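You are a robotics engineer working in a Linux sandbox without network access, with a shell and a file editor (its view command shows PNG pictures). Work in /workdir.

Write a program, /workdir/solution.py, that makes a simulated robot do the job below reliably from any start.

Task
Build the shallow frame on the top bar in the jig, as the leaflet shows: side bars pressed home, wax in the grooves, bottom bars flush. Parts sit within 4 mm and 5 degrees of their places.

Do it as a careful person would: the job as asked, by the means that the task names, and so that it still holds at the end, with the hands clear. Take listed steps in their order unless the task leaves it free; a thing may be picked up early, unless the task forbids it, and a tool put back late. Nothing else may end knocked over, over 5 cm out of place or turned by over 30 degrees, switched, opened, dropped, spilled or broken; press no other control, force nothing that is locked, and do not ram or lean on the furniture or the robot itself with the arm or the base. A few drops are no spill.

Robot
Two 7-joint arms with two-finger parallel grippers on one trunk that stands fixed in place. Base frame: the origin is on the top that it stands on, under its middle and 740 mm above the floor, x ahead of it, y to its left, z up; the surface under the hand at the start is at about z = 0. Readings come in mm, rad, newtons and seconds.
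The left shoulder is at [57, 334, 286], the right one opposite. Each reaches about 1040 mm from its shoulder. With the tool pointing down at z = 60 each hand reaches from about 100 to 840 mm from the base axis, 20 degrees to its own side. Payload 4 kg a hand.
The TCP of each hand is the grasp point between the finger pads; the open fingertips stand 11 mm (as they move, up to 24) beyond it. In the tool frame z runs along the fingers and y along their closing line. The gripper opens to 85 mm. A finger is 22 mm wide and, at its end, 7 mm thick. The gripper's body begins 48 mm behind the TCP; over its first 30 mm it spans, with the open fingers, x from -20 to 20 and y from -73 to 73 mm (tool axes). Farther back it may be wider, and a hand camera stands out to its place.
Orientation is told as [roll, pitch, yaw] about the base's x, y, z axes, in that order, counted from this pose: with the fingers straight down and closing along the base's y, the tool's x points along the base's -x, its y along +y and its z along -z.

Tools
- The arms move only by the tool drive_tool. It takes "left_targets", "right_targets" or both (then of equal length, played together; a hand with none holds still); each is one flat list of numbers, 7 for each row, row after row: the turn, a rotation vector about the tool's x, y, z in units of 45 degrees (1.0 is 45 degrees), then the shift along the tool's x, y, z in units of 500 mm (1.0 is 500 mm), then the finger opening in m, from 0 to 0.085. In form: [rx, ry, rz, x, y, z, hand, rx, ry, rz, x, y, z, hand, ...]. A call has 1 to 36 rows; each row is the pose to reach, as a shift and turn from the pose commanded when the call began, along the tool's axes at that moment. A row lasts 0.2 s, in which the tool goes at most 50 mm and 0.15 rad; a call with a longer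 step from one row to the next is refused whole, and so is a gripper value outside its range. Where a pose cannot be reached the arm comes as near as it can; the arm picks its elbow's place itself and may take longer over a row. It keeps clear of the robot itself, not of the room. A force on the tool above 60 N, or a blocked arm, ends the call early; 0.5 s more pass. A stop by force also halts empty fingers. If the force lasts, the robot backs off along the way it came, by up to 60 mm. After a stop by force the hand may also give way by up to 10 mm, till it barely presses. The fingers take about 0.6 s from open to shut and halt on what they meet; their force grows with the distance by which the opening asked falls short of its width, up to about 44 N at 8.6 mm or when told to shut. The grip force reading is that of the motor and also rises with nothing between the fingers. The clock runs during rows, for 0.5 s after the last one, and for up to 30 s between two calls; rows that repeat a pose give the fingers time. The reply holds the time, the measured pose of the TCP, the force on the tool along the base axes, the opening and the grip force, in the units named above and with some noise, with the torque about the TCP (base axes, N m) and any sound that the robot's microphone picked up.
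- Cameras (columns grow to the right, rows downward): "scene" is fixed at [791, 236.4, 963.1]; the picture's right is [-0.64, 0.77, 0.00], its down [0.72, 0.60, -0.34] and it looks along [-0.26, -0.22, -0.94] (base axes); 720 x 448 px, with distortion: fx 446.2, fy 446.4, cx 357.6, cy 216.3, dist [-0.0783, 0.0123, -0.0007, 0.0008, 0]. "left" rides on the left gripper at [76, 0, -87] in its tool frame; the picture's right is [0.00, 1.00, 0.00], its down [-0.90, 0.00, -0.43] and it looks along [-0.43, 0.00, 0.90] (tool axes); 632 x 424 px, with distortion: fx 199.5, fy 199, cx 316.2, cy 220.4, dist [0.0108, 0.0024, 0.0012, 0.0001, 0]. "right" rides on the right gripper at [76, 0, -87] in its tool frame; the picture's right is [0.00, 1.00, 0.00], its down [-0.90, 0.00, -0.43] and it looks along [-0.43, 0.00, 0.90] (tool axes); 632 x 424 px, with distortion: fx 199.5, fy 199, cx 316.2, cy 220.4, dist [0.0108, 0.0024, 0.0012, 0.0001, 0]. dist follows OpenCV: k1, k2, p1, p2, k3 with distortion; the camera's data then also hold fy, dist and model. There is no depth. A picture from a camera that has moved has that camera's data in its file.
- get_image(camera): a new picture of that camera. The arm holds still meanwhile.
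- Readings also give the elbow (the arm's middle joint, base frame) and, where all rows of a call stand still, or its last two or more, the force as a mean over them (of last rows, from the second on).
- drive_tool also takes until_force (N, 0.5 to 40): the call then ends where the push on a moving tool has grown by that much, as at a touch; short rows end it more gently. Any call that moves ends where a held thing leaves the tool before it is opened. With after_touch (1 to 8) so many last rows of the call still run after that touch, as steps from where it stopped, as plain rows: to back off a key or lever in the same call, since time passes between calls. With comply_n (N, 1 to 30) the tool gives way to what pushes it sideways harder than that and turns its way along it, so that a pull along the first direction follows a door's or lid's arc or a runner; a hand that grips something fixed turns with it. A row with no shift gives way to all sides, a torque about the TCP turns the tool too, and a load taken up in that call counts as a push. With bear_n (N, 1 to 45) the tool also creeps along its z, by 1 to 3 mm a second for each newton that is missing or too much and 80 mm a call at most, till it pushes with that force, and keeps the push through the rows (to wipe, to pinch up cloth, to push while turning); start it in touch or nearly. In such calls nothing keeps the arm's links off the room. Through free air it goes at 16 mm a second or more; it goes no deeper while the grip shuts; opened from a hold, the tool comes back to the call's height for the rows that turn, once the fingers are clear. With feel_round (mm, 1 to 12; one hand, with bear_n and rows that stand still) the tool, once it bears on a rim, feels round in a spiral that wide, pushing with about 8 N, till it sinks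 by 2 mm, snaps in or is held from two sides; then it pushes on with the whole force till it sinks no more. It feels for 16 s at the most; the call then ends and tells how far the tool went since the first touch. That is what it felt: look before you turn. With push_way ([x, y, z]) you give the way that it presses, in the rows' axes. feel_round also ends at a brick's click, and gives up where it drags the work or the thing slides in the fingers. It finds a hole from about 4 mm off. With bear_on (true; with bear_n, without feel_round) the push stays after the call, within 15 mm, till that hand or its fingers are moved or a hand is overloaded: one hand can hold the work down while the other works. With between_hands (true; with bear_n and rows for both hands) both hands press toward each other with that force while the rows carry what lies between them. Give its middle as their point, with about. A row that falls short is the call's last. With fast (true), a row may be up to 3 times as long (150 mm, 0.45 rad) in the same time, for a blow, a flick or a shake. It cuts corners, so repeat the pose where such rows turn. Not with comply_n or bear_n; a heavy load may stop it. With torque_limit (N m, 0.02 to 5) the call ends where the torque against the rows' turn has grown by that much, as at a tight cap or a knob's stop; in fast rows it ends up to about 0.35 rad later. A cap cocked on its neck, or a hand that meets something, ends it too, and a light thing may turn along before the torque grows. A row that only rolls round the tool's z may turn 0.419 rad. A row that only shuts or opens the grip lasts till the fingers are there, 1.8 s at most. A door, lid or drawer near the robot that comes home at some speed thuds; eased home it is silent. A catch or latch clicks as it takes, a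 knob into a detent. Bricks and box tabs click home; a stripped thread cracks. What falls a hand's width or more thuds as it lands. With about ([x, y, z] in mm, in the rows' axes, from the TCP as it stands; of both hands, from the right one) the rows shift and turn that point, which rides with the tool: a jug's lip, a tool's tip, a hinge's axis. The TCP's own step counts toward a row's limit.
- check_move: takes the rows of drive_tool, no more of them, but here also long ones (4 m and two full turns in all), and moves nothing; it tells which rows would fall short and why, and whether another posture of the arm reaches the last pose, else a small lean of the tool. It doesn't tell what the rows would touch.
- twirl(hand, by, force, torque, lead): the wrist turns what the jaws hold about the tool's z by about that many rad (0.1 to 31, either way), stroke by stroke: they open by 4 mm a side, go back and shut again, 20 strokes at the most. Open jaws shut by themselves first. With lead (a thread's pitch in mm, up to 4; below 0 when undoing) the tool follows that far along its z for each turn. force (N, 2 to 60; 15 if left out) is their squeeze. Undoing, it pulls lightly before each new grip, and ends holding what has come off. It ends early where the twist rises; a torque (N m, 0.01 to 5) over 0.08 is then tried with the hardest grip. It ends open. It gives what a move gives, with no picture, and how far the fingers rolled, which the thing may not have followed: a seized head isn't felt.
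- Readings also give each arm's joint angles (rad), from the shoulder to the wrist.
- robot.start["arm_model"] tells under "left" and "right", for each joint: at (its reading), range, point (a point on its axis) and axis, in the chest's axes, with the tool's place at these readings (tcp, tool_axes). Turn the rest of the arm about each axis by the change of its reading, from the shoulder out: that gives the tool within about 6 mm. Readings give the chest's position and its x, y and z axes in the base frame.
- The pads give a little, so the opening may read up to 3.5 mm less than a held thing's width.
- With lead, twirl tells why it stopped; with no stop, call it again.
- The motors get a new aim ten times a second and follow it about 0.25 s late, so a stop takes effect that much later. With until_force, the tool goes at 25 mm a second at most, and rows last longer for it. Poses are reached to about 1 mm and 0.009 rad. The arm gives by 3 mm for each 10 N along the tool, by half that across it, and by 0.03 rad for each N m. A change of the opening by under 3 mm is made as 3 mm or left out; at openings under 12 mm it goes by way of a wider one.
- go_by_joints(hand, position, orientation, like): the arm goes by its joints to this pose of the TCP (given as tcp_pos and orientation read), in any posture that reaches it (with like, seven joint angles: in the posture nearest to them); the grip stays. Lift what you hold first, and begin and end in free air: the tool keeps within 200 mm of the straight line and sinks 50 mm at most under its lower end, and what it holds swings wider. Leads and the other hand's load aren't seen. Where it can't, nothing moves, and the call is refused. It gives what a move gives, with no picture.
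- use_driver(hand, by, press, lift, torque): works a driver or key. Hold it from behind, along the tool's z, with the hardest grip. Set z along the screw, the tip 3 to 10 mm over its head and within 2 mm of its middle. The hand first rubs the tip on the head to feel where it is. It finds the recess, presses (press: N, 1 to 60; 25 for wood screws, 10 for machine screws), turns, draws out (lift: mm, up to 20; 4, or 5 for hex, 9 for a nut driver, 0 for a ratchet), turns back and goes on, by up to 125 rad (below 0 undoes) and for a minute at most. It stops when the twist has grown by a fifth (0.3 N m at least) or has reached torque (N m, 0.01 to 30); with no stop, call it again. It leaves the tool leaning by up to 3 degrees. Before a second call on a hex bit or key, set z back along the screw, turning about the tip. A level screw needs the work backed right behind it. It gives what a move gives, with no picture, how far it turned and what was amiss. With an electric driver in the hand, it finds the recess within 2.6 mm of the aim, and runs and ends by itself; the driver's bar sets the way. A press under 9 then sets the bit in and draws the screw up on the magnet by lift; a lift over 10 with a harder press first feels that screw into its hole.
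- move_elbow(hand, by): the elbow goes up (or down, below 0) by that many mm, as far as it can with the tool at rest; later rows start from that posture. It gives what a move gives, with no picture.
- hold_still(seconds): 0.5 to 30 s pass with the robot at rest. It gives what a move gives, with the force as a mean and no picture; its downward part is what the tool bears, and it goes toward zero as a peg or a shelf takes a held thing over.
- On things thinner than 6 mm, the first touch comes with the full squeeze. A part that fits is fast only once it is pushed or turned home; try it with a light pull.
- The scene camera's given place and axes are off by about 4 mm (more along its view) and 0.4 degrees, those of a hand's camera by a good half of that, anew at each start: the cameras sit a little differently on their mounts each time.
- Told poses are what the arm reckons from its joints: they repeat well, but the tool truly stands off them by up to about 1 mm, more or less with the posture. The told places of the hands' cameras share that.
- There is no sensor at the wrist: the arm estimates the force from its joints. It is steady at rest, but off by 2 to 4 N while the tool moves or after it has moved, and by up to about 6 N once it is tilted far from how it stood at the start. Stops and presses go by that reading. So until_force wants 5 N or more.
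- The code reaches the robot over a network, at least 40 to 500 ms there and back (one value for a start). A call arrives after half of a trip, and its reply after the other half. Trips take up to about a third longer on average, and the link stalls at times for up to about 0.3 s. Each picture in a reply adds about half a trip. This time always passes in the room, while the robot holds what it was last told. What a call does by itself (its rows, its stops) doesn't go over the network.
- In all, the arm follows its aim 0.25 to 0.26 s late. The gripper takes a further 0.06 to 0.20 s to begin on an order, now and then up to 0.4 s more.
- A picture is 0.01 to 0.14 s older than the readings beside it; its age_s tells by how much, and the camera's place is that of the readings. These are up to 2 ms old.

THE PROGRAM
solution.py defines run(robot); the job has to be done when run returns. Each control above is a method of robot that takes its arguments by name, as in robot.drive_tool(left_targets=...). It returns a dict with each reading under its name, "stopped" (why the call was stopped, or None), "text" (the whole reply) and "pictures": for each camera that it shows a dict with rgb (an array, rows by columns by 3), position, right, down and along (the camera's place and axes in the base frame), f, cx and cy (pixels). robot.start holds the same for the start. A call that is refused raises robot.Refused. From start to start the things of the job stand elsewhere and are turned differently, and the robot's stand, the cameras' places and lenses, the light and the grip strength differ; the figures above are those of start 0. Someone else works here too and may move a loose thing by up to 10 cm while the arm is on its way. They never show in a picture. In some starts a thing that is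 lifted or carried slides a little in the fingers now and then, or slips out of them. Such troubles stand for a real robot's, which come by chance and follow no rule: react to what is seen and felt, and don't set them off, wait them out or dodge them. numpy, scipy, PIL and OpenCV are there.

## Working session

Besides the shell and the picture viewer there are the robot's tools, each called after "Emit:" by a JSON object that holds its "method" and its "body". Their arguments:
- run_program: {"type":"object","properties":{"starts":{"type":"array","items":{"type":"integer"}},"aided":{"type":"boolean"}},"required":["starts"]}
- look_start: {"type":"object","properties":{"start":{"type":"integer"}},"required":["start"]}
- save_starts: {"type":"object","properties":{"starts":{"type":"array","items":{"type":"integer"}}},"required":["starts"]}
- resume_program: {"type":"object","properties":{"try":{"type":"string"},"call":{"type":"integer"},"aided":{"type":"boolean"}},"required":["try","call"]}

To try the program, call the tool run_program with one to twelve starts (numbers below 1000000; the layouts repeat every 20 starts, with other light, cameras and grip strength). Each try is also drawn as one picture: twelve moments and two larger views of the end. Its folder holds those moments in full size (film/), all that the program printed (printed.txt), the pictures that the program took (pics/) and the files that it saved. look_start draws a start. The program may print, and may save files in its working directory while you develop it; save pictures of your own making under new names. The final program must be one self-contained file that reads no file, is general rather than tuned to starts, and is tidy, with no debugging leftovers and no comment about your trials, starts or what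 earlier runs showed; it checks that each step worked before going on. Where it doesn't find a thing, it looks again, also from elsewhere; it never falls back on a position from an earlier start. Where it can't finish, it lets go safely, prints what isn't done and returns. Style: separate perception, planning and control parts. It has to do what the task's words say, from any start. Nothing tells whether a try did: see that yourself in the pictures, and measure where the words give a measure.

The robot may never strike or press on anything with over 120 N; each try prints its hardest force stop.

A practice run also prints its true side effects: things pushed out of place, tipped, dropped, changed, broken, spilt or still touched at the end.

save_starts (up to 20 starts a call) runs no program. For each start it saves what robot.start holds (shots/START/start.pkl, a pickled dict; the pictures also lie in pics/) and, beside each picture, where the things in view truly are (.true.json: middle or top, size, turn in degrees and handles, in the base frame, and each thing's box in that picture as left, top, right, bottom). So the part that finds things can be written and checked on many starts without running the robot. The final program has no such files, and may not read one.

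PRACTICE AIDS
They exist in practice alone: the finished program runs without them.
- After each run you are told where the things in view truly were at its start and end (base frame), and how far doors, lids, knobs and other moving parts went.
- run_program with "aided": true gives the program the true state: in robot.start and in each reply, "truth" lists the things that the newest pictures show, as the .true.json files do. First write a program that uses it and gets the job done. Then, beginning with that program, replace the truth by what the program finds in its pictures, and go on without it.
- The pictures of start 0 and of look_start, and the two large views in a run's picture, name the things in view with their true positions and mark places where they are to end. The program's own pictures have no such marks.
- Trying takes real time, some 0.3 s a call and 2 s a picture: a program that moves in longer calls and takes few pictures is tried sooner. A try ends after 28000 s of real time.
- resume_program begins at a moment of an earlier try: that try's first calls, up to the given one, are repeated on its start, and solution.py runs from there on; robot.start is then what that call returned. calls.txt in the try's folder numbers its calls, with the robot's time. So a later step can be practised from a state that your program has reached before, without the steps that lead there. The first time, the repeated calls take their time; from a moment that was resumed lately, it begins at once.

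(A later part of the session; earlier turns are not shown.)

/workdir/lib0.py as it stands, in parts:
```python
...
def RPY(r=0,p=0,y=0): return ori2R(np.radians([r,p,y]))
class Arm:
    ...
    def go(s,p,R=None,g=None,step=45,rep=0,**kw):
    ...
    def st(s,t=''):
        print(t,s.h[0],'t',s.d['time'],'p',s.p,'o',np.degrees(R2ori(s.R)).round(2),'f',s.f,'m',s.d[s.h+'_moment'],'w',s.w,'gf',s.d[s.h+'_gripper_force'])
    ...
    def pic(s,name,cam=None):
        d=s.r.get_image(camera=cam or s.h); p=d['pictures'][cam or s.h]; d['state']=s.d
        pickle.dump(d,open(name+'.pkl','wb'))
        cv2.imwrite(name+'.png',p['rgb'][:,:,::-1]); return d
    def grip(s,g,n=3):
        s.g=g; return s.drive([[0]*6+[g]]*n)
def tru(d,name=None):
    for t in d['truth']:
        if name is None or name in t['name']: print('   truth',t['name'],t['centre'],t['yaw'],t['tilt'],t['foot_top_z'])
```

Emit:
{"method": "resume_program", "body": {"try": "runs/011_start19", "call": 111, "aided": true}}

```text
start 19: the program ran to its end; ended at 184 s after 28 calls; force stops 0; side effects: none; picture: runs/012_start19/film.png
truly, at the start (base frame, mm): wax foundation sheet middle [580.0, -37.0, 70.0], turned 180.0 degrees; frame bottom bar middle [538.0, 160.0, 4.0], turned 175.0 degrees; frame bottom bar middle [580.0, 77.0, 18.0], turned 180.0 degrees; frame side bar middle [815.0, -35.0, 78.0], turned -90.0 degrees; frame side bar middle [345.0, -35.0, 78.0], turned -90.0 degrees; leaflet middle [652.0, -335.0, 133.0], turned 177.0 degrees; frame top bar middle [580.0, 32.0, 23.0], turned 180.0 degrees
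truly, at the end (base frame, mm): wax foundation sheet middle [580.0, 32.0, 88.0], turned -180.0 degrees; frame bottom bar middle [538.0, 160.0, 4.0], turned 175.0 degrees; frame bottom bar middle [580.0, 77.0, 18.0], turned 180.0 degrees; frame side bar middle [407.0, 31.0, 84.0], turned -180.0 degrees; frame side bar middle [754.0, 32.0, 84.0], turned 0.0 degrees; frame top bar middle [580.0, 32.0, 23.0], turned -180.0 degrees; leaflet middle [652.0, -335.0, 133.0], turned 177.0 degrees
t 159.0 p [578.9  32.3 199.8] o [0.   0.   0.06] f [-0.9  0.8 -0.5] m [-0.22, -0.21, 0.13] w 1.9 gf 31.1
 l t 160.2 p [578.9  32.  190.1] o [0.   0.   0.06] f [-1.3  0.3 -0.3] m [-0.06, -0.24, 0.05] w 1.9 gf 31.3
 l t 161.4 p [579.5  32.6 180.5] o [0.   0.   0.06] f [-2.1  0.4  0.9] m [-0.16, -0.34, 0.06] w 1.9 gf 31.3
 l t 162.6 p [579.2  32.6 169.9] o [0.   0.   0.06] f [-1.8  1.3 -0.6] m [-0.29, -0.34, 0.12] w 1.9 gf 31.7
 l t 163.8 p [579.1  32.5 159.9] o [0.   0.   0.06] f [-1.6  0.1 -0.9] m [-0.02, -0.21, 0.19] w 1.9 gf 31.6
 l t 165.0 p [578.7  32.5 150.5] o [-0.    0.11  0.06] f [-0.8  0.1 -0.1] m [0.0, -0.22, 0.14] w 1.9 gf 31.3
   truth wax foundation sheet [579.0, 32.0, 92.0] -180.0 0 [30.0, 154.0]
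up l t 168.2 p [578.9  32.3 250.8] o [0.   0.   0.06] f [-0.8  1.1 -0.4] m [-0.14, -0.2, -0.18] w 1.9 gf 31.7
   truth wax foundation sheet [579.0, 32.0, 192.0] -180.0 0 [130.0, 254.0]
 l t 170.9 p [579.9  32.3 240.4] o [0.   0.   0.17] f [-1.6  1.1 -0.9] m [-0.25, -0.3, 0.04] w 1.9 gf 31.1
 l t 172.1 p [579.9  32.5 229.9] o [0.   0.   0.11] f [0.1 0.2 0. ] m [0.02, -0.13, 0.07] w 1.9 gf 31.0
 l t 173.4 p [579.7  32.3 219.7] o [0.   0.   0.17] f [-1.9  1.3 -0.8] m [-0.11, -0.4, 0.03] w 1.9 gf 30.9
 l t 174.6 p [580.   32.3 209.8] o [0.   0.   0.17] f [-0.2  0.2 -0.6] m [-0.02, -0.11, 0.06] w 1.9 gf 31.2
 l t 175.8 p [580.2  33.  200.1] o [0.   0.   0.11] f [-0.6  0.5 -0.1] m [-0.02, -0.13, 0.09] w 1.9 gf 30.9
   >> stopped in row 2 (left hand): touch
 l t 177.3 p [579.9  32.1 194.5] o [ 0.   -0.11  0.17] f [-3.7  1.   0.7] m [-0.09, -0.41, -0.03] w 1.9 gf 31.2
   truth wax foundation sheet [581.0, 32.0, 136.0] -180.0 1 [72.0, 200.0]
up l t 179.8 p [580.   32.4 249.1] o [0.   0.   0.11] f [ 0.7  0.7 -2.2] m [-0.04, 0.03, -0.06] w 1.9 gf 31.5
   truth wax foundation sheet [580.0, 32.0, 191.0] -180.0 1 [127.0, 255.0]
released l t 181.6 p [580.   32.4 249.5] o [0.   0.   0.11] f [ 0.4  0.8 -1.7] m [-0.05, 0.0, -0.06] w 8.1 gf 0.1
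   truth wax foundation sheet [580.0, 32.0, 88.0] -180.0 0 [26.0, 150.0]
   truth wax foundation sheet [580.0, 32.0, 88.0] -180.0 0 [26.0, 150.0]
   truth frame bottom bar [538.0, 160.0, 4.0] 175.0 0 [0.0, 8.0]
   truth frame bottom bar [580.0, 77.0, 18.0] 180.0 0 [14.0, 22.0]
   truth frame side bar [407.0, 31.0, 84.0] -180.0 0 [15.0, 154.0]
   truth frame side bar [754.0, 32.0, 84.0] 0.0 0 [15.0, 154.0]
   truth frame top bar [580.0, 32.0, 23.0] -180.0 0 [14.0, 32.0]
   truth leaflet [652.0, -335.0, 133.0] 177.0 0 [0.0, 265.0]
```

```bash
cd /workdir; cat $(ls -d runs/* | tail -1)/printed.txt | head -14 | cut -c1-170
```

```text
 l t 154.2 p [579.2  32.2 240.6] o [0.   0.   0.06] f [-0.8 -0.4 -0.8] m [0.02, -0.14, 0.06] w 1.9 gf 31.0
 l t 155.4 p [579.3  32.4 230.5] o [0.   0.   0.06] f [ 0.   1.1 -1.3] m [-0.15, -0.07, 0.04] w 1.9 gf 32.0
 l t 156.6 p [579.2  32.2 220.3] o [0.   0.   0.06] f [-0.4  0.7  0.1] m [-0.09, 0.04, 0.01] w 1.9 gf 31.1
 l t 157.8 p [579.1  32.4 210.3] o [0.   0.   0.06] f [-1.6  1.2 -1.6] m [-0.18, -0.28, 0.12] w 1.9 gf 31.4
 l t 159.0 p [578.9  32.3 199.8] o [0.   0.   0.06] f [-0.9  0.8 -0.5] m [-0.22, -0.21, 0.13] w 1.9 gf 31.1
 l t 160.2 p [578.9  32.  190.1] o [0.   0.   0.06] f [-1.3  0.3 -0.3] m [-0.06, -0.24, 0.05] w 1.9 gf 31.3
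 l t 161.4 p [579.5  32.6 180.5] o [0.   0.   0.06] f [-2.1  0.4  0.9] m [-0.16, -0.34, 0.06] w 1.9 gf 31.3
 l t 162.6 p [579.2  32.6 169.9] o [0.   0.   0.06] f [-1.8  1.3 -0.6] m [-0.29, -0.34, 0.12] w 1.9 gf 31.7
 l t 163.8 p [579.1  32.5 159.9] o [0.   0.   0.06] f [-1.6  0.1 -0.9] m [-0.02, -0.21, 0.19] w 1.9 gf 31.6
 l t 165.0 p [578.7  32.5 150.5] o [-0.    0.11  0.06] f [-0.8  0.1 -0.1] m [0.0, -0.22, 0.14] w 1.9 gf 31.3
   truth wax foundation sheet [579.0, 32.0, 92.0] -180.0 0 [30.0, 154.0]
up l t 168.2 p [578.9  32.3 250.8] o [0.   0.   0.06] f [-0.8  1.1 -0.4] m [-0.14, -0.2, -0.18] w 1.9 gf 31.7
   truth wax foundation sheet [579.0, 32.0, 192.0] -180.0 0 [130.0, 254.0]
 l t 170.9 p [579.9  32.3 240.4] o [0.   0.   0.17] f [-1.6  1.1 -0.9] m [-0.25, -0.3, 0.04] w 1.9 gf 31.1
```

```bash
cd /workdir; tail -2 runs/012_start19/calls.txt; cat > body.py <<'E'
def press(L,p,top,n,dz=2):
    z=L.cp[2]
    for k in range(1,n+1):
        d=L.go([p[0],p[1],z-dz*k],rep=2); L.st('push%d'%k)
        if 'snap' in d['text'] or L.f[2]>top: break
def run(robot):
    L=Arm(robot,'left'); L.cR=RPY(); L.cp=np.array([580,32,280.])
    def T(): tru(robot.get_image(camera='scene'),'bottom')
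    for i,(p,yaw,y) in enumerate([([580,77,42],0,26),([538,160,28],-5,38)]):
        L.go([p[0],p[1]+30,240],RPY(0,0,yaw),g=0.022)
        L.go([p[0],p[1]+30,90]); L.pic('g%da'%i)
        L.go([p[0],p[1],70]); L.pic('g%db'%i)
        L.go(p,until_force=6); L.st(); L.pic('g%dc'%i)
        L.grip(0); L.st('grip')
        L.go([p[0],p[1]+30,80],step=10);L.go([p[0],p[1]+30,220]); L.pic('g%dd'%i); T()
        L.go([580,y,220],RPY()); L.go([580,y,186]); L.st(); L.pic('g%de'%i); T()
        L.go([580,y,170],until_force=5,step=2); L.st('touch'); T()
        L.go([580,y,L.cp[2]+0.5],g=0.014,rep=3); T()
        L.go([580,y,230]); L.pic('g%df'%i); T()
        yy=32+1.5*(y-32)
        for x,th in ((406.5,0),(753.5,20)):
            R=RPY(0,-th,0); tip=R@[11 if th else 0,0,24]
            L.go(np.array([x,yy,200])-tip,R,g=0); L.pic('g%dg%d'%(i,th))
            L.go(np.array([x,yy,165])-tip,R)
            p=np.array([x,yy,145])-tip
            L.go(p,until_force=6,step=3); L.st('touch'); T()
            press(L,p,40,14,4); T()
            L.go(np.array([x,yy,200])-tip); T()
    L.go([580,100,260],RPY()); L.pic('end')
E
cat lib0.py body.py > solution.py
```

```text
138 183.1 s drive_tool
139 183.4 s get_image
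```

Emit:
{"method": "resume_program", "body": {"try": "runs/012_start19", "call": 139, "aided": true}}

```text
start 19: the program ran to its end; ended at 339 s after 128 calls; force stops 0; side effects: sf top was pushed out of place; picture: runs/013_start19/film.png
truly, at the start (base frame, mm): wax foundation sheet middle [580.0, -37.0, 70.0], turned 180.0 degrees; frame bottom bar middle [538.0, 160.0, 4.0], turned 175.0 degrees; frame bottom bar middle [580.0, 77.0, 18.0], turned 180.0 degrees; frame side bar middle [815.0, -35.0, 78.0], turned -90.0 degrees; frame side bar middle [345.0, -35.0, 78.0], turned -90.0 degrees; leaflet middle [652.0, -335.0, 133.0], turned 177.0 degrees; frame top bar middle [580.0, 32.0, 23.0], turned 180.0 degrees
truly, at the end (base frame, mm): wax foundation sheet middle [580.0, -47.0, 31.0], turned 180.0 degrees; frame bottom bar middle [580.0, 37.0, 18.0], turned 180.0 degrees; frame bottom bar middle [580.0, 77.0, 18.0], turned 180.0 degrees; frame side bar middle [406.0, -42.0, 31.0], turned 180.0 degrees; frame side bar middle [753.0, -42.0, 31.0], turned 0.0 degrees; frame top bar middle [580.0, 19.0, 33.0], turned 180.0 degrees
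.3] o [  0.23 -20.17  -0.17] f [-1.3 -0.3  1. ] m [0.11, -0.26, 0.16] w 0.0 gf 30.1
   truth frame bottom bar [580.0, 37.0, 18.0] 180.0 0 [14.0, 22.0]
   truth frame bottom bar [580.0, 77.0, 18.0] 180.0 0 [14.0, 22.0]
   >> stops so far: 3
push1 l t 316.5 p [756.2  40.1 167.5] o [  0.23 -20.11  -0.17] f [-0.5 -0.8  0.7] m [0.24, -0.19, 0.13] w 0.0 gf 30.3
   >> stops so far: 3
push2 l t 317.9 p [756.5  40.  163.4] o [  0.23 -20.11  -0.17] f [-0.8  0.   1.6] m [0.04, -0.19, 0.08] w 0.0 gf 30.7
   >> stops so far: 3
push3 l t 319.3 p [756.4  39.9 159. ] o [  0.23 -20.11  -0.17] f [-0.9  0.6 -0.7] m [0.03, -0.32, 0.05] w 0.0 gf 30.4
   >> stops so far: 3
push4 l t 320.7 p [756.3  40.9 155. ] o [  0.23 -20.11  -0.17] f [-1.6 -0.5  0.3] m [0.19, -0.35, 0.07] w 0.0 gf 30.7
   >> stops so far: 3
push5 l t 322.1 p [756.4  40.5 151.1] o [  0.23 -20.11  -0.17] f [-1.8  0.5  0. ] m [-0.01, -0.32, 0.02] w 0.0 gf 30.8
   >> stops so far: 3
push6 l t 323.5 p [756.2  40.5 147.2] o [  0.23 -20.11  -0.17] f [-1.5  1.1 -0.8] m [-0.09, -0.3, 0.02] w 0.0 gf 30.8
   >> stops so far: 3
push7 l t 324.9 p [756.4  40.3 143.1] o [  0.23 -20.11  -0.17] f [-0.7  0.4  0.1] m [0.04, -0.26, 0.09] w 0.0 gf 30.3
   >> stops so far: 3
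push8 l t 326.3 p [756.6  40.4 139.2] o [  0.23 -20.11  -0.17] f [-1.   1.6  0.2] m [-0.24, -0.22, 0.05] w 0.0 gf 30.4
   >> stops so far: 3
push9 l t 327.7 p [756.1  40.3 135.5] o [  0.23 -20.11  -0.17] f [-1.   1.5  1.3] m [-0.18, -0.18, 0.05] w 0.0 gf 30.7
   >> stops so far: 3
push10 l t 329.1 p [756.1  40.2 131.3] o [  0.23 -20.17  -0.17] f [-1.1  0.6  1.5] m [-0.07, -0.17, 0.07] w 0.0 gf 30.7
   >> stops so far: 3
push11 l t 330.5 p [756.2  39.8 127.5] o [  0.23 -20.11  -0.17] f [-0.1  0.8  1. ] m [0.01, -0.07, 0.13] w 0.0 gf 30.1
   >> stops so far: 3
push12 l t 331.9 p [756.3  40.1 122.8] o [  0.23 -20.11  -0.17] f [-0.4  0.3  1.2] m [0.11, -0.13, 0.05] w 0.0 gf 30.3
   >> stops so far: 3
push13 l t 333.3 p [756.5  40.3 119.1] o [  0.23 -20.11  -0.17] f [-1.4  1.5  0.7] m [-0.14, -0.2, -0.02] w 0.0 gf 30.3
   >> stops so far: 3
push14 l t 334.7 p [756.4  39.9 114.9] o [  0.23 -20.11  -0.17] f [-1.1  0.   0.3] m [0.07, -0.11, 0.05] w 0.0 gf 30.9
   truth frame bottom bar [580.0, 37.0, 18.0] 180.0 0 [14.0, 22.0]
   truth frame bottom bar [580.0, 77.0, 18.0] 180.0 0 [14.0, 22.0]
   >> stops so far: 3
   truth frame bottom bar [580.0, 37.0, 18.0] 180.0 0 [14.0, 22.0]
   truth frame bottom bar [580.0, 77.0, 18.0] 180.0 0 [14.0, 22.0]
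   >> stops so far: 3
```

```bash
cd /workdir; cat $(ls -d runs/* | tail -1)/printed.txt | cut -c1-150 | sed 's/truth frame bottom bar/T/' | grep -v '538.0, 160.0, 4.0'
```

```text
   >> stopped in row 1 (left hand): touch
 l t 190.3 p [580.6  78.1  49.5] o [-0.57 -0.23  0.11] f [-0.8  2.   0. ] m [-0.28, -0.14, -0.1] w 21.8 gf 0.0
grip l t 192.3 p [579.9  77.3  49.4] o [-0.11 -0.29  0.11] f [-0.5  1.3 -0.6] m [-0.26, -0.08, -0.1] w 0.0 gf 30.8
   T [580.0, 77.0, 18.0] 180.0 0 [14.0, 22.0]
 l t 198.9 p [579.8  26.4 185.7] o [0.   0.11 0.11] f [-1.  -0.3 -1.1] m [-0.01, -0.16, -0.02] w 0.0 gf 30.8
   T [580.0, 77.0, 18.0] 180.0 0 [14.0, 22.0]
touch l t 202.2 p [579.8  26.6 169.7] o [0.11 0.11 0.11] f [-1.2  1.1  0.8] m [-0.19, -0.2, 0.12] w 0.0 gf 30.5
   T [580.0, 77.0, 18.0] 180.0 0 [14.0, 22.0]
   T [580.0, 77.0, 18.0] 180.0 0 [14.0, 22.0]
   T [580.0, 77.0, 18.0] 180.0 0 [14.0, 22.0]
   >> stopped in row 6 (left hand): touch
touch l t 212.1 p [406.7  23.  179.9] o [-0.    0.11  0.06] f [-0.3  0.9  0.7] m [-0.07, -0.15, -0.03] w 0.0 gf 30.2
   T [580.0, 77.0, 18.0] 180.0 0 [14.0, 22.0]
push1 l t 214.0 p [406.9  22.5 179.6] o [-0.11 -0.06  0.11] f [-1.7  2.2  6.5] m [-0.19, -0.16, -0.01] w 0.0 gf 27.4
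push2 l t 215.4 p [406.8  22.3 179.8] o [-0.23 -0.17  0.11] f [-2.1  2.5 12.2] m [-0.19, -0.12, -0.03] w 0.0 gf 27.3
push3 l t 216.8 p [407.   21.3 179.5] o [-0.29 -0.4   0.11] f [-3.6  3.  19.7] m [-0.17, -0.09, -0.03] w 0.0 gf 27.7
push4 l t 218.2 p [407.1  19.8 179.6] o [-0.52 -0.52  0.  ] f [-5.3  3.1 26.9] m [-0.18, -0.05, -0.02] w 0.0 gf 27.8
push5 l t 219.5 p [407.   19.5 179.6] o [-0.69 -0.63 -0.  ] f [-6.2  3.1 33.8] m [-0.18, -0.03, -0.03] w 0.0 gf 27.7
push6 l t 220.9 p [407.   18.2 179.3] o [-0.8  -0.69 -0.  ] f [-7.4  3.6 41.8] m [-0.14, 0.03, -0.03] w 0.0 gf 28.1
   T [580.0, 77.0, 18.0] 180.0 0 [14.0, 22.0]
   T [580.0, 77.0, 18.0] 180.0 0 [14.0, 22.0]
   SHORT [0.8 0.4 3.4] [0.356, 1.025, -0.435, 0.672, 0.586, 1.211, 2.47]
   >> stopped in row 7 (left hand): touch
touch l t 229.1 p [756.1  23.8 182. ] o [ -0.11 -20.28   0.17] f [-0.8  1.   1.4] m [0.01, -0.1, 0.03] w 0.0 gf 30.5
   T [580.0, 77.0, 18.0] 180.0 0 [14.0, 22.0]
push1 l t 230.9 p [756.   23.2 181.5] o [  0.   -20.     0.23] f [-2.5  1.   4.6] m [0.08, -0.2, 0.05] w 0.0 gf 28.0
push2 l t 232.3 p [755.9  23.5 181.4] o [ -0.11 -20.23   0.17] f [-2.7  1.4  7.4] m [0.05, -0.27, 0.03] w 0.0 gf 27.9
push3 l t 233.7 p [755.9  23.5 181.3] o [ -0.23 -20.28   0.29] f [-4.   1.8 11.6] m [0.07, -0.23, 0.02] w 0.0 gf 27.8
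push4 l t 235.1 p [755.9  23.  181.2] o [ -0.29 -20.51   0.29] f [-5.7  2.3 15.7] m [0.07, -0.17, 0.03] w 0.0 gf 27.7
push5 l t 236.5 p [756.1  22.1 181.3] o [ -0.4  -20.57   0.4 ] f [-7.3  2.8 19.7] m [0.06, -0.12, 0.02] w 0.0 gf 27.7
push6 l t 237.9 p [756.1  21.  181.3] o [ -0.52 -20.68   0.4 ] f [-9.2  2.9 23.8] m [0.07, -0.07, 0.03] w 0.0 gf 28.0
push7 l t 239.3 p [756.1  20.6 181.3] o [ -0.69 -20.91   0.4 ] f [-9.1  2.4 27.3] m [0.05, -0.08, 0.02] w 0.0 gf 27.8
push8 l t 240.8 p [758.1  19.7 181.1] o [ -1.03 -21.37   0.52] f [-6.9  0.3 31.6] m [0.07, 0.01, 0.03] w 0.0 gf 27.7
push9 l t 242.1 p [758.7  18.4 181.2] o [ -1.2  -21.6    0.63] f [-7.2  0.6 35.3] m [-0.03, 0.07, 0.0] w 0.0 gf 27.5
   >> stops so far: 1 | stopped in row 3 (left hand): the arm was blocked; the commanded pose is now the measured one
push10 l t 244.0 p [758.2  16.9 182.1] o [ -1.43 -21.77   0.57] f [-1.2  1.3  3.5] m [-0.13, -0.05, -0.1] w 0.0 gf 27.6
   >> stops so far: 2 | stopped in row 3 (left hand): the arm was blocked; the commanded pose is now the measured one
push11 l t 245.9 p [759.4  14.8 181.9] o [ -3.32 -24.12   1.2 ] f [-2.8  1.3  3.5] m [-0.24, -0.19, -0.19] w 0.0 gf 28.0
   >> stops so far: 3 | stopped in row 4 (left hand): the arm was blocked; the commanded pose is now the measured one
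push12 l t 248.1 p [761.2  12.5 179.5] o [ -5.61 -26.7    1.95] f [-0.4  0.7  0.3] m [-0.07, -0.14, -0.04] w 0.0 gf 30.4
   >> stops so far: 3
push13 l t 249.6 p [756.4  23.1 129.7] o [ -5.61 -26.99   1.89] f [-1.1  0.5  0.5] m [-0.04, -0.08, 0.01] w 0.0 gf 30.6
   >> stops so far: 3
push14 l t 251.1 p [756.3  22.9 126. ] o [ -5.61 -26.93   1.83] f [-0.9  0.1  0.4] m [0.02, -0.13, 0.0] w 0.0 gf 30.7
   T [580.0, 77.0, 18.0] 180.0 0 [14.0, 22.0]
   >> stops so far: 3
   T [580.0, 77.0, 18.0] 180.0 0 [14.0, 22.0]
   >> stops so far: 3
   >> stops so far: 3
   >> stops so far: 3
   >> stops so far: 3
 l t 261.7 p [539.6 160.2  27.2] o [ 0.17 -0.11 -5.1 ] f [-0.7  0.  -0.2] m [0.09, -0.21, 0.04] w 21.8 gf 0.0
   >> stops so far: 3
grip l t 263.7 p [539.7 160.3  27.7] o [ 0.17 -0.11 -5.1 ] f [-0.6  0.  -0.2] m [0.1, -0.19, 0.04] w 8.1 gf 37.2
   >> stops so far: 3
   >> stops so far: 3
   T [537.0, 190.0, 196.0] 175.0 0 [192.0, 200.0]
   T [580.0, 77.0, 18.0] 180.0 0 [14.0, 22.0]
   >> stops so far: 3
   >> stops so far: 3
 l t 272.7 p [580.5  37.9 185.6] o [-0.11 -0.23 -0.4 ] f [-1.   1.4 -1. ] m [-0.17, -0.18, -0.06] w 8.1 gf 37.7
   T [579.0, 38.0, 162.0] 180.0 0 [157.0, 166.0]
   T [580.0, 77.0, 18.0] 180.0 0 [14.0, 22.0]
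   >> stops so far: 3
touch l t 276.0 p [580.7  37.5 169.7] o [-0.11 -0.23 -0.4 ] f [-0.9  1.2 -0.2] m [-0.21, -0.15, 0.03] w 8.1 gf 38.0
   T [579.0, 37.0, 146.0] 180.0 0 [142.0, 150.0]
   T [580.0, 77.0, 18.0] 180.0 0 [14.0, 22.0]
   >> heard: thud | stops so far: 3
   T [580.0, 37.0, 18.0] 180.0 0 [14.0, 22.0]
   T [580.0, 77.0, 18.0] 180.0 0 [14.0, 22.0]
   >> stops so far: 3
   T [580.0, 37.0, 18.0] 180.0 0 [14.0, 22.0]
   T [580.0, 77.0, 18.0] 180.0 0 [14.0, 22.0]
   >> stops so far: 3
   >> stops so far: 3
   >> stops so far: 3
touch l t 286.1 p [407.4  40.9 168.4] o [-0.11 -0.17 -0.4 ] f [-2.1  1.7  0.7] m [-0.21, -0.45, 0.08] w 0.0 gf 30.5
   T [580.0, 37.0, 18.0] 180.0 0 [14.0, 22.0]
   T [580.0, 77.0, 18.0] 180.0 0 [14.0, 22.0]
   >> stops so far: 3
push1 l t 288.0 p [407.4  41.3 164.4] o [-0.11 -0.17 -0.4 ] f [-1.6 -0.2  0.3] m [0.11, -0.32, 0.12] w 0.0 gf 30.2
   >> stops so far: 3
push2 l t 289.4 p [407.2  41.4 160.5] o [-0.11 -0.17 -0.4 ] f [-1.4  1.   0.9] m [-0.09, -0.37, 0.14] w 0.0 gf 30.7
   >> stops so far: 3
push3 l t 290.8 p [407.5  41.1 156. ] o [-0.11 -0.17 -0.4 ] f [-1.4  0.  -1. ] m [0.03, -0.38, 0.1] w 0.0 gf 30.5
   >> stops so far: 3
push4 l t 292.2 p [406.8  41.1 152.3] o [-0.11 -0.17 -0.4 ] f [-0.8  0.4 -0.5] m [-0.01, -0.22, 0.1] w 0.0 gf 30.3
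   >> stops so far: 3
push5 l t 293.6 p [406.7  41.1 148.7] o [-0.11 -0.17 -0.4 ] f [-0.7 -0.3  0.9] m [0.1, -0.15, 0.1] w 0.0 gf 30.5
   >> stops so far: 3
push6 l t 295.0 p [407.2  40.9 144.5] o [-0.11 -0.17 -0.4 ] f [-0.5  0.1 -0.4] m [0.01, -0.16, 0.05] w 0.0 gf 30.5
   >> stops so far: 3
push7 l t 296.4 p [407.1  40.8 140.3] o [-0.11 -0.17 -0.4 ] f [-1.   0.2  0.7] m [-0.01, -0.28, 0.08] w 0.0 gf 30.5
   >> stops so far: 3
push8 l t 297.8 p [407.4  40.6 136. ] o [-0.11 -0.17 -0.4 ] f [-0.9  0.3  0.5] m [0.0, -0.2, 0.05] w 0.0 gf 30.6
   >> stops so far: 3
push9 l t 299.2 p [406.6  41.  131.9] o [-0.11 -0.17 -0.4 ] f [-0.5  0.2  0.8] m [0.02, -0.17, 0.04] w 0.0 gf 30.1
   >> stops so far: 3
push10 l t 300.6 p [407.3  41.6 128.2] o [-0.11 -0.17 -0.4 ] f [-0.3  0.4  1.1] m [-0.01, -0.14, 0.06] w 0.0 gf 30.5
   >> stops so far: 3
push11 l t 302.0 p [407.4  41.4 123.9] o [-0.11 -0.17 -0.4 ] f [-0.1  1.8  0.4] m [-0.2, -0.07, 0.07] w 0.0 gf 30.2
   >> stops so far: 3
push12 l t 303.4 p [407.6  41.1 120. ] o [-0.11 -0.17 -0.4 ] f [-1.2  0.4  0.4] m [0.05, -0.36, 0.02] w 0.0 gf 30.7
   >> stops so far: 3
push13 l t 304.8 p [407.1  41.6 116.2] o [-0.11 -0.17 -0.4 ] f [-0.5  0.6 -0.6] m [-0.01, -0.18, 0.02] w 0.0 gf 30.4
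   >> stops so far: 3
push14 l t 306.2 p [407.3  41.  112.1] o [-0.11 -0.17 -0.4 ] f [-2.   1.5 -1.1] m [-0.22, -0.47, 0.02] w 0.0 gf 30.4
   T [580.0, 37.0, 18.0] 180.0 0 [14.0, 22.0]
   T [580.0, 77.0, 18.0] 180.0 0 [14.0, 22.0]
   >> stops so far: 3
   T [580.0, 37.0, 18.0] 180.0 0 [14.0, 22.0]
   T [580.0, 77.0, 18.0] 180.0 0 [14.0, 22.0]
   >> stops so far: 3
   >> stops so far: 3
   SHORT [ 1.  -0.6  3.3] [0.318, 0.998, -0.447, 0.735, 0.597, 1.178, 2.473]
   >> stops so far: 3
touch l t 314.7 p [756.5  40.3 171.3] o [  0.23 -20.17  -0.17] f [-1.3 -0.3  1. ] m [0.11, -0.26, 0.16] w 0.0 gf 30.1
   T [580.0, 37.0, 18.0] 180.0 0 [14.0, 22.0]
   T [580.0, 77.0, 18.0] 180.0 0 [14.0, 22.0]
   >> stops so far: 3
push1 l t 316.5 p [756.2  40.1 167.5] o [  0.23 -20.11  -0.17] f [-0.5 -0.8  0.7] m [0.24, -0.19, 0.13] w 0.0 gf 30.3
   >> stops so far: 3
push2 l t 317.9 p [756.5  40.  163.4] o [  0.23 -20.11  -0.17] f [-0.8  0.   1.6] m [0.04, -0.19, 0.08] w 0.0 gf 30.7
   >> stops so far: 3
push3 l t 319.3 p [756.4  39.9 159. ] o [  0.23 -20.11  -0.17] f [-0.9  0.6 -0.7] m [0.03, -0.32, 0.05] w 0.0 gf 30.4
   >> stops so far: 3
push4 l t 320.7 p [756.3  40.9 155. ] o [  0.23 -20.11  -0.17] f [-1.6 -0.5  0.3] m [0.19, -0.35, 0.07] w 0.0 gf 30.7
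   >> stops so far: 3
push5 l t 322.1 p [756.4  40.5 151.1] o [  0.23 -20.11  -0.17] f [-1.8  0.5  0. ] m [-0.01, -0.32, 0.02] w 0.0 gf 30.8
   >> stops so far: 3
push6 l t 323.5 p [756.2  40.5 147.2] o [  0.23 -20.11  -0.17] f [-1.5  1.1 -0.8] m [-0.09, -0.3, 0.02] w 0.0 gf 30.8
   >> stops so far: 3
push7 l t 324.9 p [756.4  40.3 143.1] o [  0.23 -20.11  -0.17] f [-0.7  0.4  0.1] m [0.04, -0.26, 0.09] w 0.0 gf 30.3
   >> stops so far: 3
push8 l t 326.3 p [756.6  40.4 139.2] o [  0.23 -20.11  -0.17] f [-1.   1.6  0.2] m [-0.24, -0.22, 0.05] w 0.0 gf 30.4
   >> stops so far: 3
push9 l t 327.7 p [756.1  40.3 135.5] o [  0.23 -20.11  -0.17] f [-1.   1.5  1.3] m [-0.18, -0.18, 0.05] w 0.0 gf 30.7
   >> stops so far: 3
push10 l t 329.1 p [756.1  40.2 131.3] o [  0.23 -20.17  -0.17] f [-1.1  0.6  1.5] m [-0.07, -0.17, 0.07] w 0.0 gf 30.7
   >> stops so far: 3
push11 l t 330.5 p [756.2  39.8 127.5] o [  0.23 -20.11  -0.17] f [-0.1  0.8  1. ] m [0.01, -0.07, 0.13] w 0.0 gf 30.1
   >> stops so far: 3
push12 l t 331.9 p [756.3  40.1 122.8] o [  0.23 -20.11  -0.17] f [-0.4  0.3  1.2] m [0.11, -0.13, 0.05] w 0.0 gf 30.3
   >> stops so far: 3
push13 l t 333.3 p [756.5  40.3 119.1] o [  0.23 -20.11  -0.17] f [-1.4  1.5  0.7] m [-0.14, -0.2, -0.02] w 0.0 gf 30.3
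   >> stops so far: 3
push14 l t 334.7 p [756.4  39.9 114.9] o [  0.23 -20.11  -0.17] f [-1.1  0.   0.3] m [0.07, -0.11, 0.05] w 0.0 gf 30.9
   T [580.0, 37.0, 18.0] 180.0 0 [14.0, 22.0]
   T [580.0, 77.0, 18.0] 180.0 0 [14.0, 22.0]
   >> stops so far: 3
   T [580.0, 37.0, 18.0] 180.0 0 [14.0, 22.0]
   T [580.0, 77.0, 18.0] 180.0 0 [14.0, 22.0]
   >> stops so far: 3
```

```bash
cd /workdir && ls && cat lib0.py && cat cam.py && cat kin.py && cat grid.py && ls runs runs/013_start19 runs/013_start19/* | head -80
```

```text
body.py
cam.py
grid.py
kin.py
lib0.py
mont.py
pics
runs
shots
solution.py
start0
tab.py
v
import numpy as np, cv2, pickle
from scipy.spatial.transform import Rotation as Rot
R0=np.diag([-1.,1.,-1.])
def ori2R(o): return Rot.from_euler('xyz',o).as_matrix()@R0
def R2ori(R): return Rot.from_matrix(R@R0.T).as_euler('xyz')
def RPY(r=0,p=0,y=0): return ori2R(np.radians([r,p,y]))
class Arm:
    def __init__(s,robot,hand):
        s.r=robot; s.h=hand; s.upd(robot.start); s.g=round(s.w/1000,4); s.sync()
    def sync(s): s.cp,s.cR=s.p.copy(),s.R.copy()
    def upd(s,d):
        s.d=d; s.p=np.array(d[s.h+'_tcp_pos'],float); s.R=ori2R(d[s.h+'_orientation'])
        s.f=np.array(d[s.h+'_contact_force']); s.w=d[s.h+'_grip_width']
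    def drive(s,rows,**kw):
        d=s.r.drive_tool(**{s.h+'_targets':[float(x) for r in rows for x in r]},**kw); s.upd(d)
        ex=[l for l in d['text'].split('\n') if not l.startswith(('time:','left_','right_','chest','left joints allow','right joints allow'))]
        if ex: print('   >>',' | '.join(ex).replace('the force on the tool changed by as much as was asked; the commanded pose now lies on the row\'s line, as far along as the tool got','touch'))
        return d
    def go(s,p,R=None,g=None,step=45,rep=0,**kw):
        if R is None: R=s.cR
        p=np.array(p,float)
        if g is not None: s.g=g
        g=min(s.g,0.085)
        dp=s.cR.T@(p-s.cp); rv=Rot.from_matrix(s.cR.T@R).as_rotvec()
        n=int(max(1,np.ceil(np.linalg.norm(dp)/step),np.ceil(np.linalg.norm(rv)/0.13)))
        n=min(n,36-rep)
        rows=[list(rv*k/n/(np.pi/4))+list(dp*k/n/500)+[g] for k in range(1,n+1)]
        rows+=[rows[-1]]*rep
        d=s.drive(rows,**kw)
        if d['stopped'] and 'line' in d['stopped']:
            u=p-s.cp; t=np.clip((s.p-s.cp)@u/(u@u),0,1); s.cp=s.cp+t*u; s.cR=s.cR@Rot.from_rotvec(rv*t).as_matrix()
        elif d['stopped'] or 'bear_n' in kw: s.sync()
        else: s.cp,s.cR=p,R
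        if np.linalg.norm(s.cp-s.p)>3 and not kw and not rep: print('   SHORT',(s.p-s.cp).round(1),s.d[s.h+'_joint angles'])
        return d
    def path(s,poses,**kw):
        rows=[list(Rot.from_matrix(s.cR.T@R).as_rotvec()/(np.pi/4))+list(s.cR.T@(np.array(p,float)-s.cp)/500)+[min(s.g,0.085)] for p,R in poses]
        d=s.drive(rows,**kw); s.cp,s.cR=np.array(poses[-1][0],float),poses[-1][1]
        if d['stopped']: s.sync()
        return d
    def roll(s,a):
        n=int(np.ceil(abs(a)/2.5))
        for i in range(n):
            s.path([(s.cp,s.cR@Rot.from_rotvec([0,0,a/n*k/8]).as_matrix()) for k in range(1,9)])
    def joints(s,p,R,like=None):
        kw={} if like is None else {'like':[float(x) for x in like]}
        d=s.r.go_by_joints(hand=s.h,position=[float(x) for x in p],orientation=[float(x) for x in R2ori(R)],**kw); s.upd(d); s.cp,s.cR=np.array(p,float),R
        return d
    def st(s,t=''):
        print(t,s.h[0],'t',s.d['time'],'p',s.p,'o',np.degrees(R2ori(s.R)).round(2),'f',s.f,'m',s.d[s.h+'_moment'],'w',s.w,'gf',s.d[s.h+'_gripper_force'])
    def q(s): print('   q',s.d[s.h+'_joint angles'],'elbow',s.d[s.h+'_elbow'])
    def pic(s,name,cam=None):
        d=s.r.get_image(camera=cam or s.h); p=d['pictures'][cam or s.h]; d['state']=s.d
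        pickle.dump(d,open(name+'.pkl','wb'))
        cv2.imwrite(name+'.png',p['rgb'][:,:,::-1]); return d
    def grip(s,g,n=3):
        s.g=g; return s.drive([[0]*6+[g]]*n)
def tru(d,name=None):
    for t in d['truth']:
        if name is None or name in t['name']: print('   truth',t['name'],t['centre'],t['yaw'],t['tilt'],t['foot_top_z'])
import numpy as np, cv2, pickle
np.set_printoptions(precision=2,suppress=True,linewidth=160)
class Cam:
    def __init__(s,p):
        s.rgb=p['rgb']; s.c=np.array(p['position'],float)
        M=np.array([p['right'],p['down'],p['along']],float); u,_,vt=np.linalg.svd(M); s.M=u@vt
        s.K=np.array([[p['f'],0,p['cx']],[0,p.get('fy',p['f']),p['cy']],[0,0,1]]); s.D=np.array(p.get('dist',np.zeros(5)),float)
    def proj(s,P):
        P=np.asarray(P,float); Q=(P.reshape(-1,3)-s.c)@s.M.T
        x=Q[:,0]/Q[:,2]; y=Q[:,1]/Q[:,2]; r2=x*x+y*y; k1,k2,p1,p2,k3=s.D
        k=1+k1*r2+k2*r2**2+k3*r2**3
        u=x*k+2*p1*x*y+p2*(r2+2*x*x); v=y*k+p1*(r2+2*y*y)+2*p2*x*y
        return np.stack([u*s.K[0,0]+s.K[0,2],v*s.K[1,1]+s.K[1,2]],1).reshape(P.shape[:-1]+(2,))
    def ray(s,uv):
        n=cv2.undistortPoints(np.asarray(uv,float).reshape(-1,1,2),s.K,s.D).reshape(-1,2)
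        return np.c_[n,np.ones(len(n))]@s.M
    def on(s,uv,axis,val):
        r=s.ray(uv); t=(val-s.c[axis])/r[:,axis]; return s.c+r*t[:,None]
def load(f,c=None):
    d=pickle.load(open(f,'rb')); p=d['pictures']; return Cam(p[c] if c else list(p.values())[0])
def ortho(cam,o,a,b,ra,rb,res):
    A,B=np.meshgrid(np.arange(ra[0],ra[1],res),np.arange(rb[1],rb[0],-res))
    P=np.array(o,float)+A[...,None]*np.array(a)+B[...,None]*np.array(b)
    uv=cam.proj(P).astype(np.float32)
    return cv2.remap(cam.rgb,uv[...,0],uv[...,1],cv2.INTER_CUBIC)
def orthogrid(cam,o,a,b,ra,rb,res,step=5,title=''):
    im=ortho(cam,o,a,b,ra,rb,res)[:,:,::-1].copy(); ov=im.copy()
    for x in np.arange(np.ceil(ra[0]/step)*step,ra[1],step):
        u=int(round((x-ra[0])/res)); cv2.line(ov,(u,0),(u,im.shape[0]),(255,255,0),1)
        if x%(2*step)==0: cv2.putText(im,'%g'%x,(u+1,10),0,0.4,(255,255,0));cv2.putText(ov,'%g'%x,(u+1,10),0,0.4,(255,255,0))
    for y in np.arange(np.ceil(rb[0]/step)*step,rb[1],step):
        v=int(round((rb[1]-y)/res)); cv2.line(ov,(0,v),(im.shape[1],v),(255,255,0),1)
        if y%(2*step)==0: cv2.putText(im,'%g'%y,(0,v-1),0,0.4,(255,255,0));cv2.putText(ov,'%g'%y,(0,v-1),0,0.4,(255,255,0))
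    im=cv2.addWeighted(im,.75,ov,.25,0); cv2.putText(im,title,(30,30),0,0.5,(0,0,255)); return im
def tile(ims,cols):
    H=max(i.shape[0] for i in ims);W=max(i.shape[1] for i in ims)
    ims=[cv2.copyMakeBorder(i,0,H-i.shape[0],0,W-i.shape[1],0) for i in ims]
    while len(ims)%cols: ims.append(np.zeros_like(ims[0]))
    return np.vstack([np.hstack(ims[i:i+cols]) for i in range(0,len(ims),cols)])
def tri(obs):
    A=np.zeros((3,3));b=np.zeros(3)
    for c,uv in obs:
        r=c.ray([uv])[0]; r/=np.linalg.norm(r); Q=np.eye(3)-np.outer(r,r); A+=Q;b+=Q@c.c
    return np.linalg.solve(A,b)
import numpy as np, pickle
from scipy.spatial.transform import Rotation as Rot
from lib0 import *
def rotm(a,t):
    K=np.array([[0,-a[2],a[1]],[a[2],0,-a[0]],[-a[1],a[0],0]])
    return np.eye(3)+np.sin(t)*K+(1-np.cos(t))*K@K
class Kin:
    def __init__(s,start,hand):
        m=start['arm_model'][hand]; c=np.array(start['chest position'])
        s.q0=np.array(m['at']); s.lim=np.array(m['range']); s.pt=np.array(m['point'])+c; s.ax=np.array(m['axis'],float)
        s.ax/=np.linalg.norm(s.ax,axis=1)[:,None]
        s.tcp=np.array(m['tcp'])+c; s.R=np.array(m['tool_axes']).T
        s.R=Rot.from_matrix(s.R).as_matrix()
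    def fk(s,q):
        R=np.eye(3); t=np.zeros(3); P=[];A=[]
        for i in range(7):
            p=R@s.pt[i]+t; a=R@s.ax[i]; P.append(p);A.append(a)
            Q=rotm(a,q[i]-s.q0[i]); R=Q@R; t=Q@(t-p)+p
        return R@s.tcp+t,R@s.R,np.array(P),np.array(A)
if __name__=='__main__':
    d=pickle.load(open('shots/0/start.pkl','rb'))
    np.set_printoptions(precision=2,suppress=True)
    for h in ['left','right']:
        k=Kin(d,h); p,R,P,A=k.fk(np.zeros(7)); print(p,R,P,A,sep='\n')

def ik(k,p,R,q,wq=None,it=200):
    q=np.array(q,float)
    for i in range(it):
        P,Rm,pts,A=k.fk(q)
        e=np.r_[p-P,300*Rot.from_matrix(R@Rm.T).as_rotvec()]
        if np.linalg.norm(e)<0.05: break
        J=np.vstack([np.cross(A,P-pts).T,300*A.T])
        dq=J.T@np.linalg.solve(J@J.T+100*np.eye(6),e); dq*=min(1,0.2/np.abs(dq).max())
        q=np.clip(q+dq,k.lim[:,0],k.lim[:,1])
    return q,np.linalg.norm(e),pts

def sweep(k,p,R,q0):
    out=[]
    lim=k.lim.copy(); k.lim=k.lim*0+np.array([-9,9])
    q,e,pts=ik(k,p,R,q0)
    for sgn in (1,-1):
        qq=q.copy(); prev=None
        for i in range(60):
            P,Rm,pts,A=k.fk(qq); J=np.vstack([np.cross(A,P-pts).T,300*A.T]); n=np.linalg.svd(J)[2][-1]
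            if prev is None: n*=sgn*np.sign(n[2])
            elif n@prev<0: n=-n
            prev=n; qq,e,pts=ik(k,p,R,qq+0.1*n); out.append((sgn*(i+1),qq.copy(),pts[3].copy(),e))
    k.lim=lim
    return sorted(out,key=lambda t:t[0])
import sys,cv2,numpy as np
# grid.py out scale cols [crop x0,y0,x1,y1] files...
out=sys.argv[1]; sc=float(sys.argv[2]); cols=int(sys.argv[3]); fs=sys.argv[4:]
ims=[];crop=None
for f in fs:
    if not f.endswith('.png'):
        crop=None if f=='full' else [int(x) for x in f.split(',')]; continue
    im=cv2.imread(f)
    if crop: im=im[crop[1]:crop[3],crop[0]:crop[2]]
    im=cv2.resize(im,None,fx=sc,fy=sc,interpolation=cv2.INTER_CUBIC)
    cv2.putText(im,f.split('/')[-1][:-4],(4,16),0,0.55,(0,255,255),1); ims.append(im)
H=max(i.shape[0] for i in ims);W=max(i.shape[1] for i in ims)
ims=[cv2.copyMakeBorder(i,0,H-i.shape[0],0,W-i.shape[1],0) for i in ims]
while len(ims)%cols: ims.append(np.zeros_like(ims[0]))
cv2.imwrite(out,np.vstack([np.hstack(ims[i:i+cols]) for i in range(0,len(ims),cols)]))
runs/013_start19/calls.txt
runs/013_start19/end.pkl
runs/013_start19/end.png
runs/013_start19/film.png
runs/013_start19/g0a.pkl
runs/013_start19/g0a.png
runs/013_start19/g0b.pkl
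runs/013_start19/g0b.png
runs/013_start19/g0c.pkl
runs/013_start19/g0c.png
runs/013_start19/g0d.pkl
runs/013_start19/g0d.png
runs/013_start19/g0e.pkl
runs/013_start19/g0e.png
runs/013_start19/g0f.pkl
runs/013_start19/g0f.png
runs/013_start19/g0g0.pkl
runs/013_start19/g0g0.png
runs/013_start19/g0g20.pkl
runs/013_start19/g0g20.png
runs/013_start19/g1a.pkl
runs/013_start19/g1a.png
runs/013_start19/g1b.pkl
runs/013_start19/g1b.png
runs/013_start19/g1c.pkl
runs/013_start19/g1c.png
runs/013_start19/g1d.pkl
runs/013_start19/g1d.png
runs/013_start19/g1e.pkl
runs/013_start19/g1e.png
runs/013_start19/g1f.pkl
runs/013_start19/g1f.png
runs/013_start19/g1g0.pkl
runs/013_start19/g1g0.png
runs/013_start19/g1g20.pkl
runs/013_start19/g1g20.png
runs/013_start19/printed.txt
runs/013_start19/solution.py

runs:
002_start1
003_start0
004_start19
005_start19
006_start19
007_start19
008_start19
009_start19
010_start19
011_start19
012_start19
013_start19

runs/013_start19:
calls.txt
end.pkl
end.png
film
film.png
g0a.pkl
g0a.png
g0b.pkl
g0b.png
g0c.pkl
g0c.png
g0d.pkl
g0d.png
g0e.pkl
g0e.png
g0f.pkl
g0f.png
g0g0.pkl
g0g0.png
g0g20.pkl
g0g20.png
g1a.pkl
g1a.png
g1b.pkl
g1b.png
g1c.pkl
```

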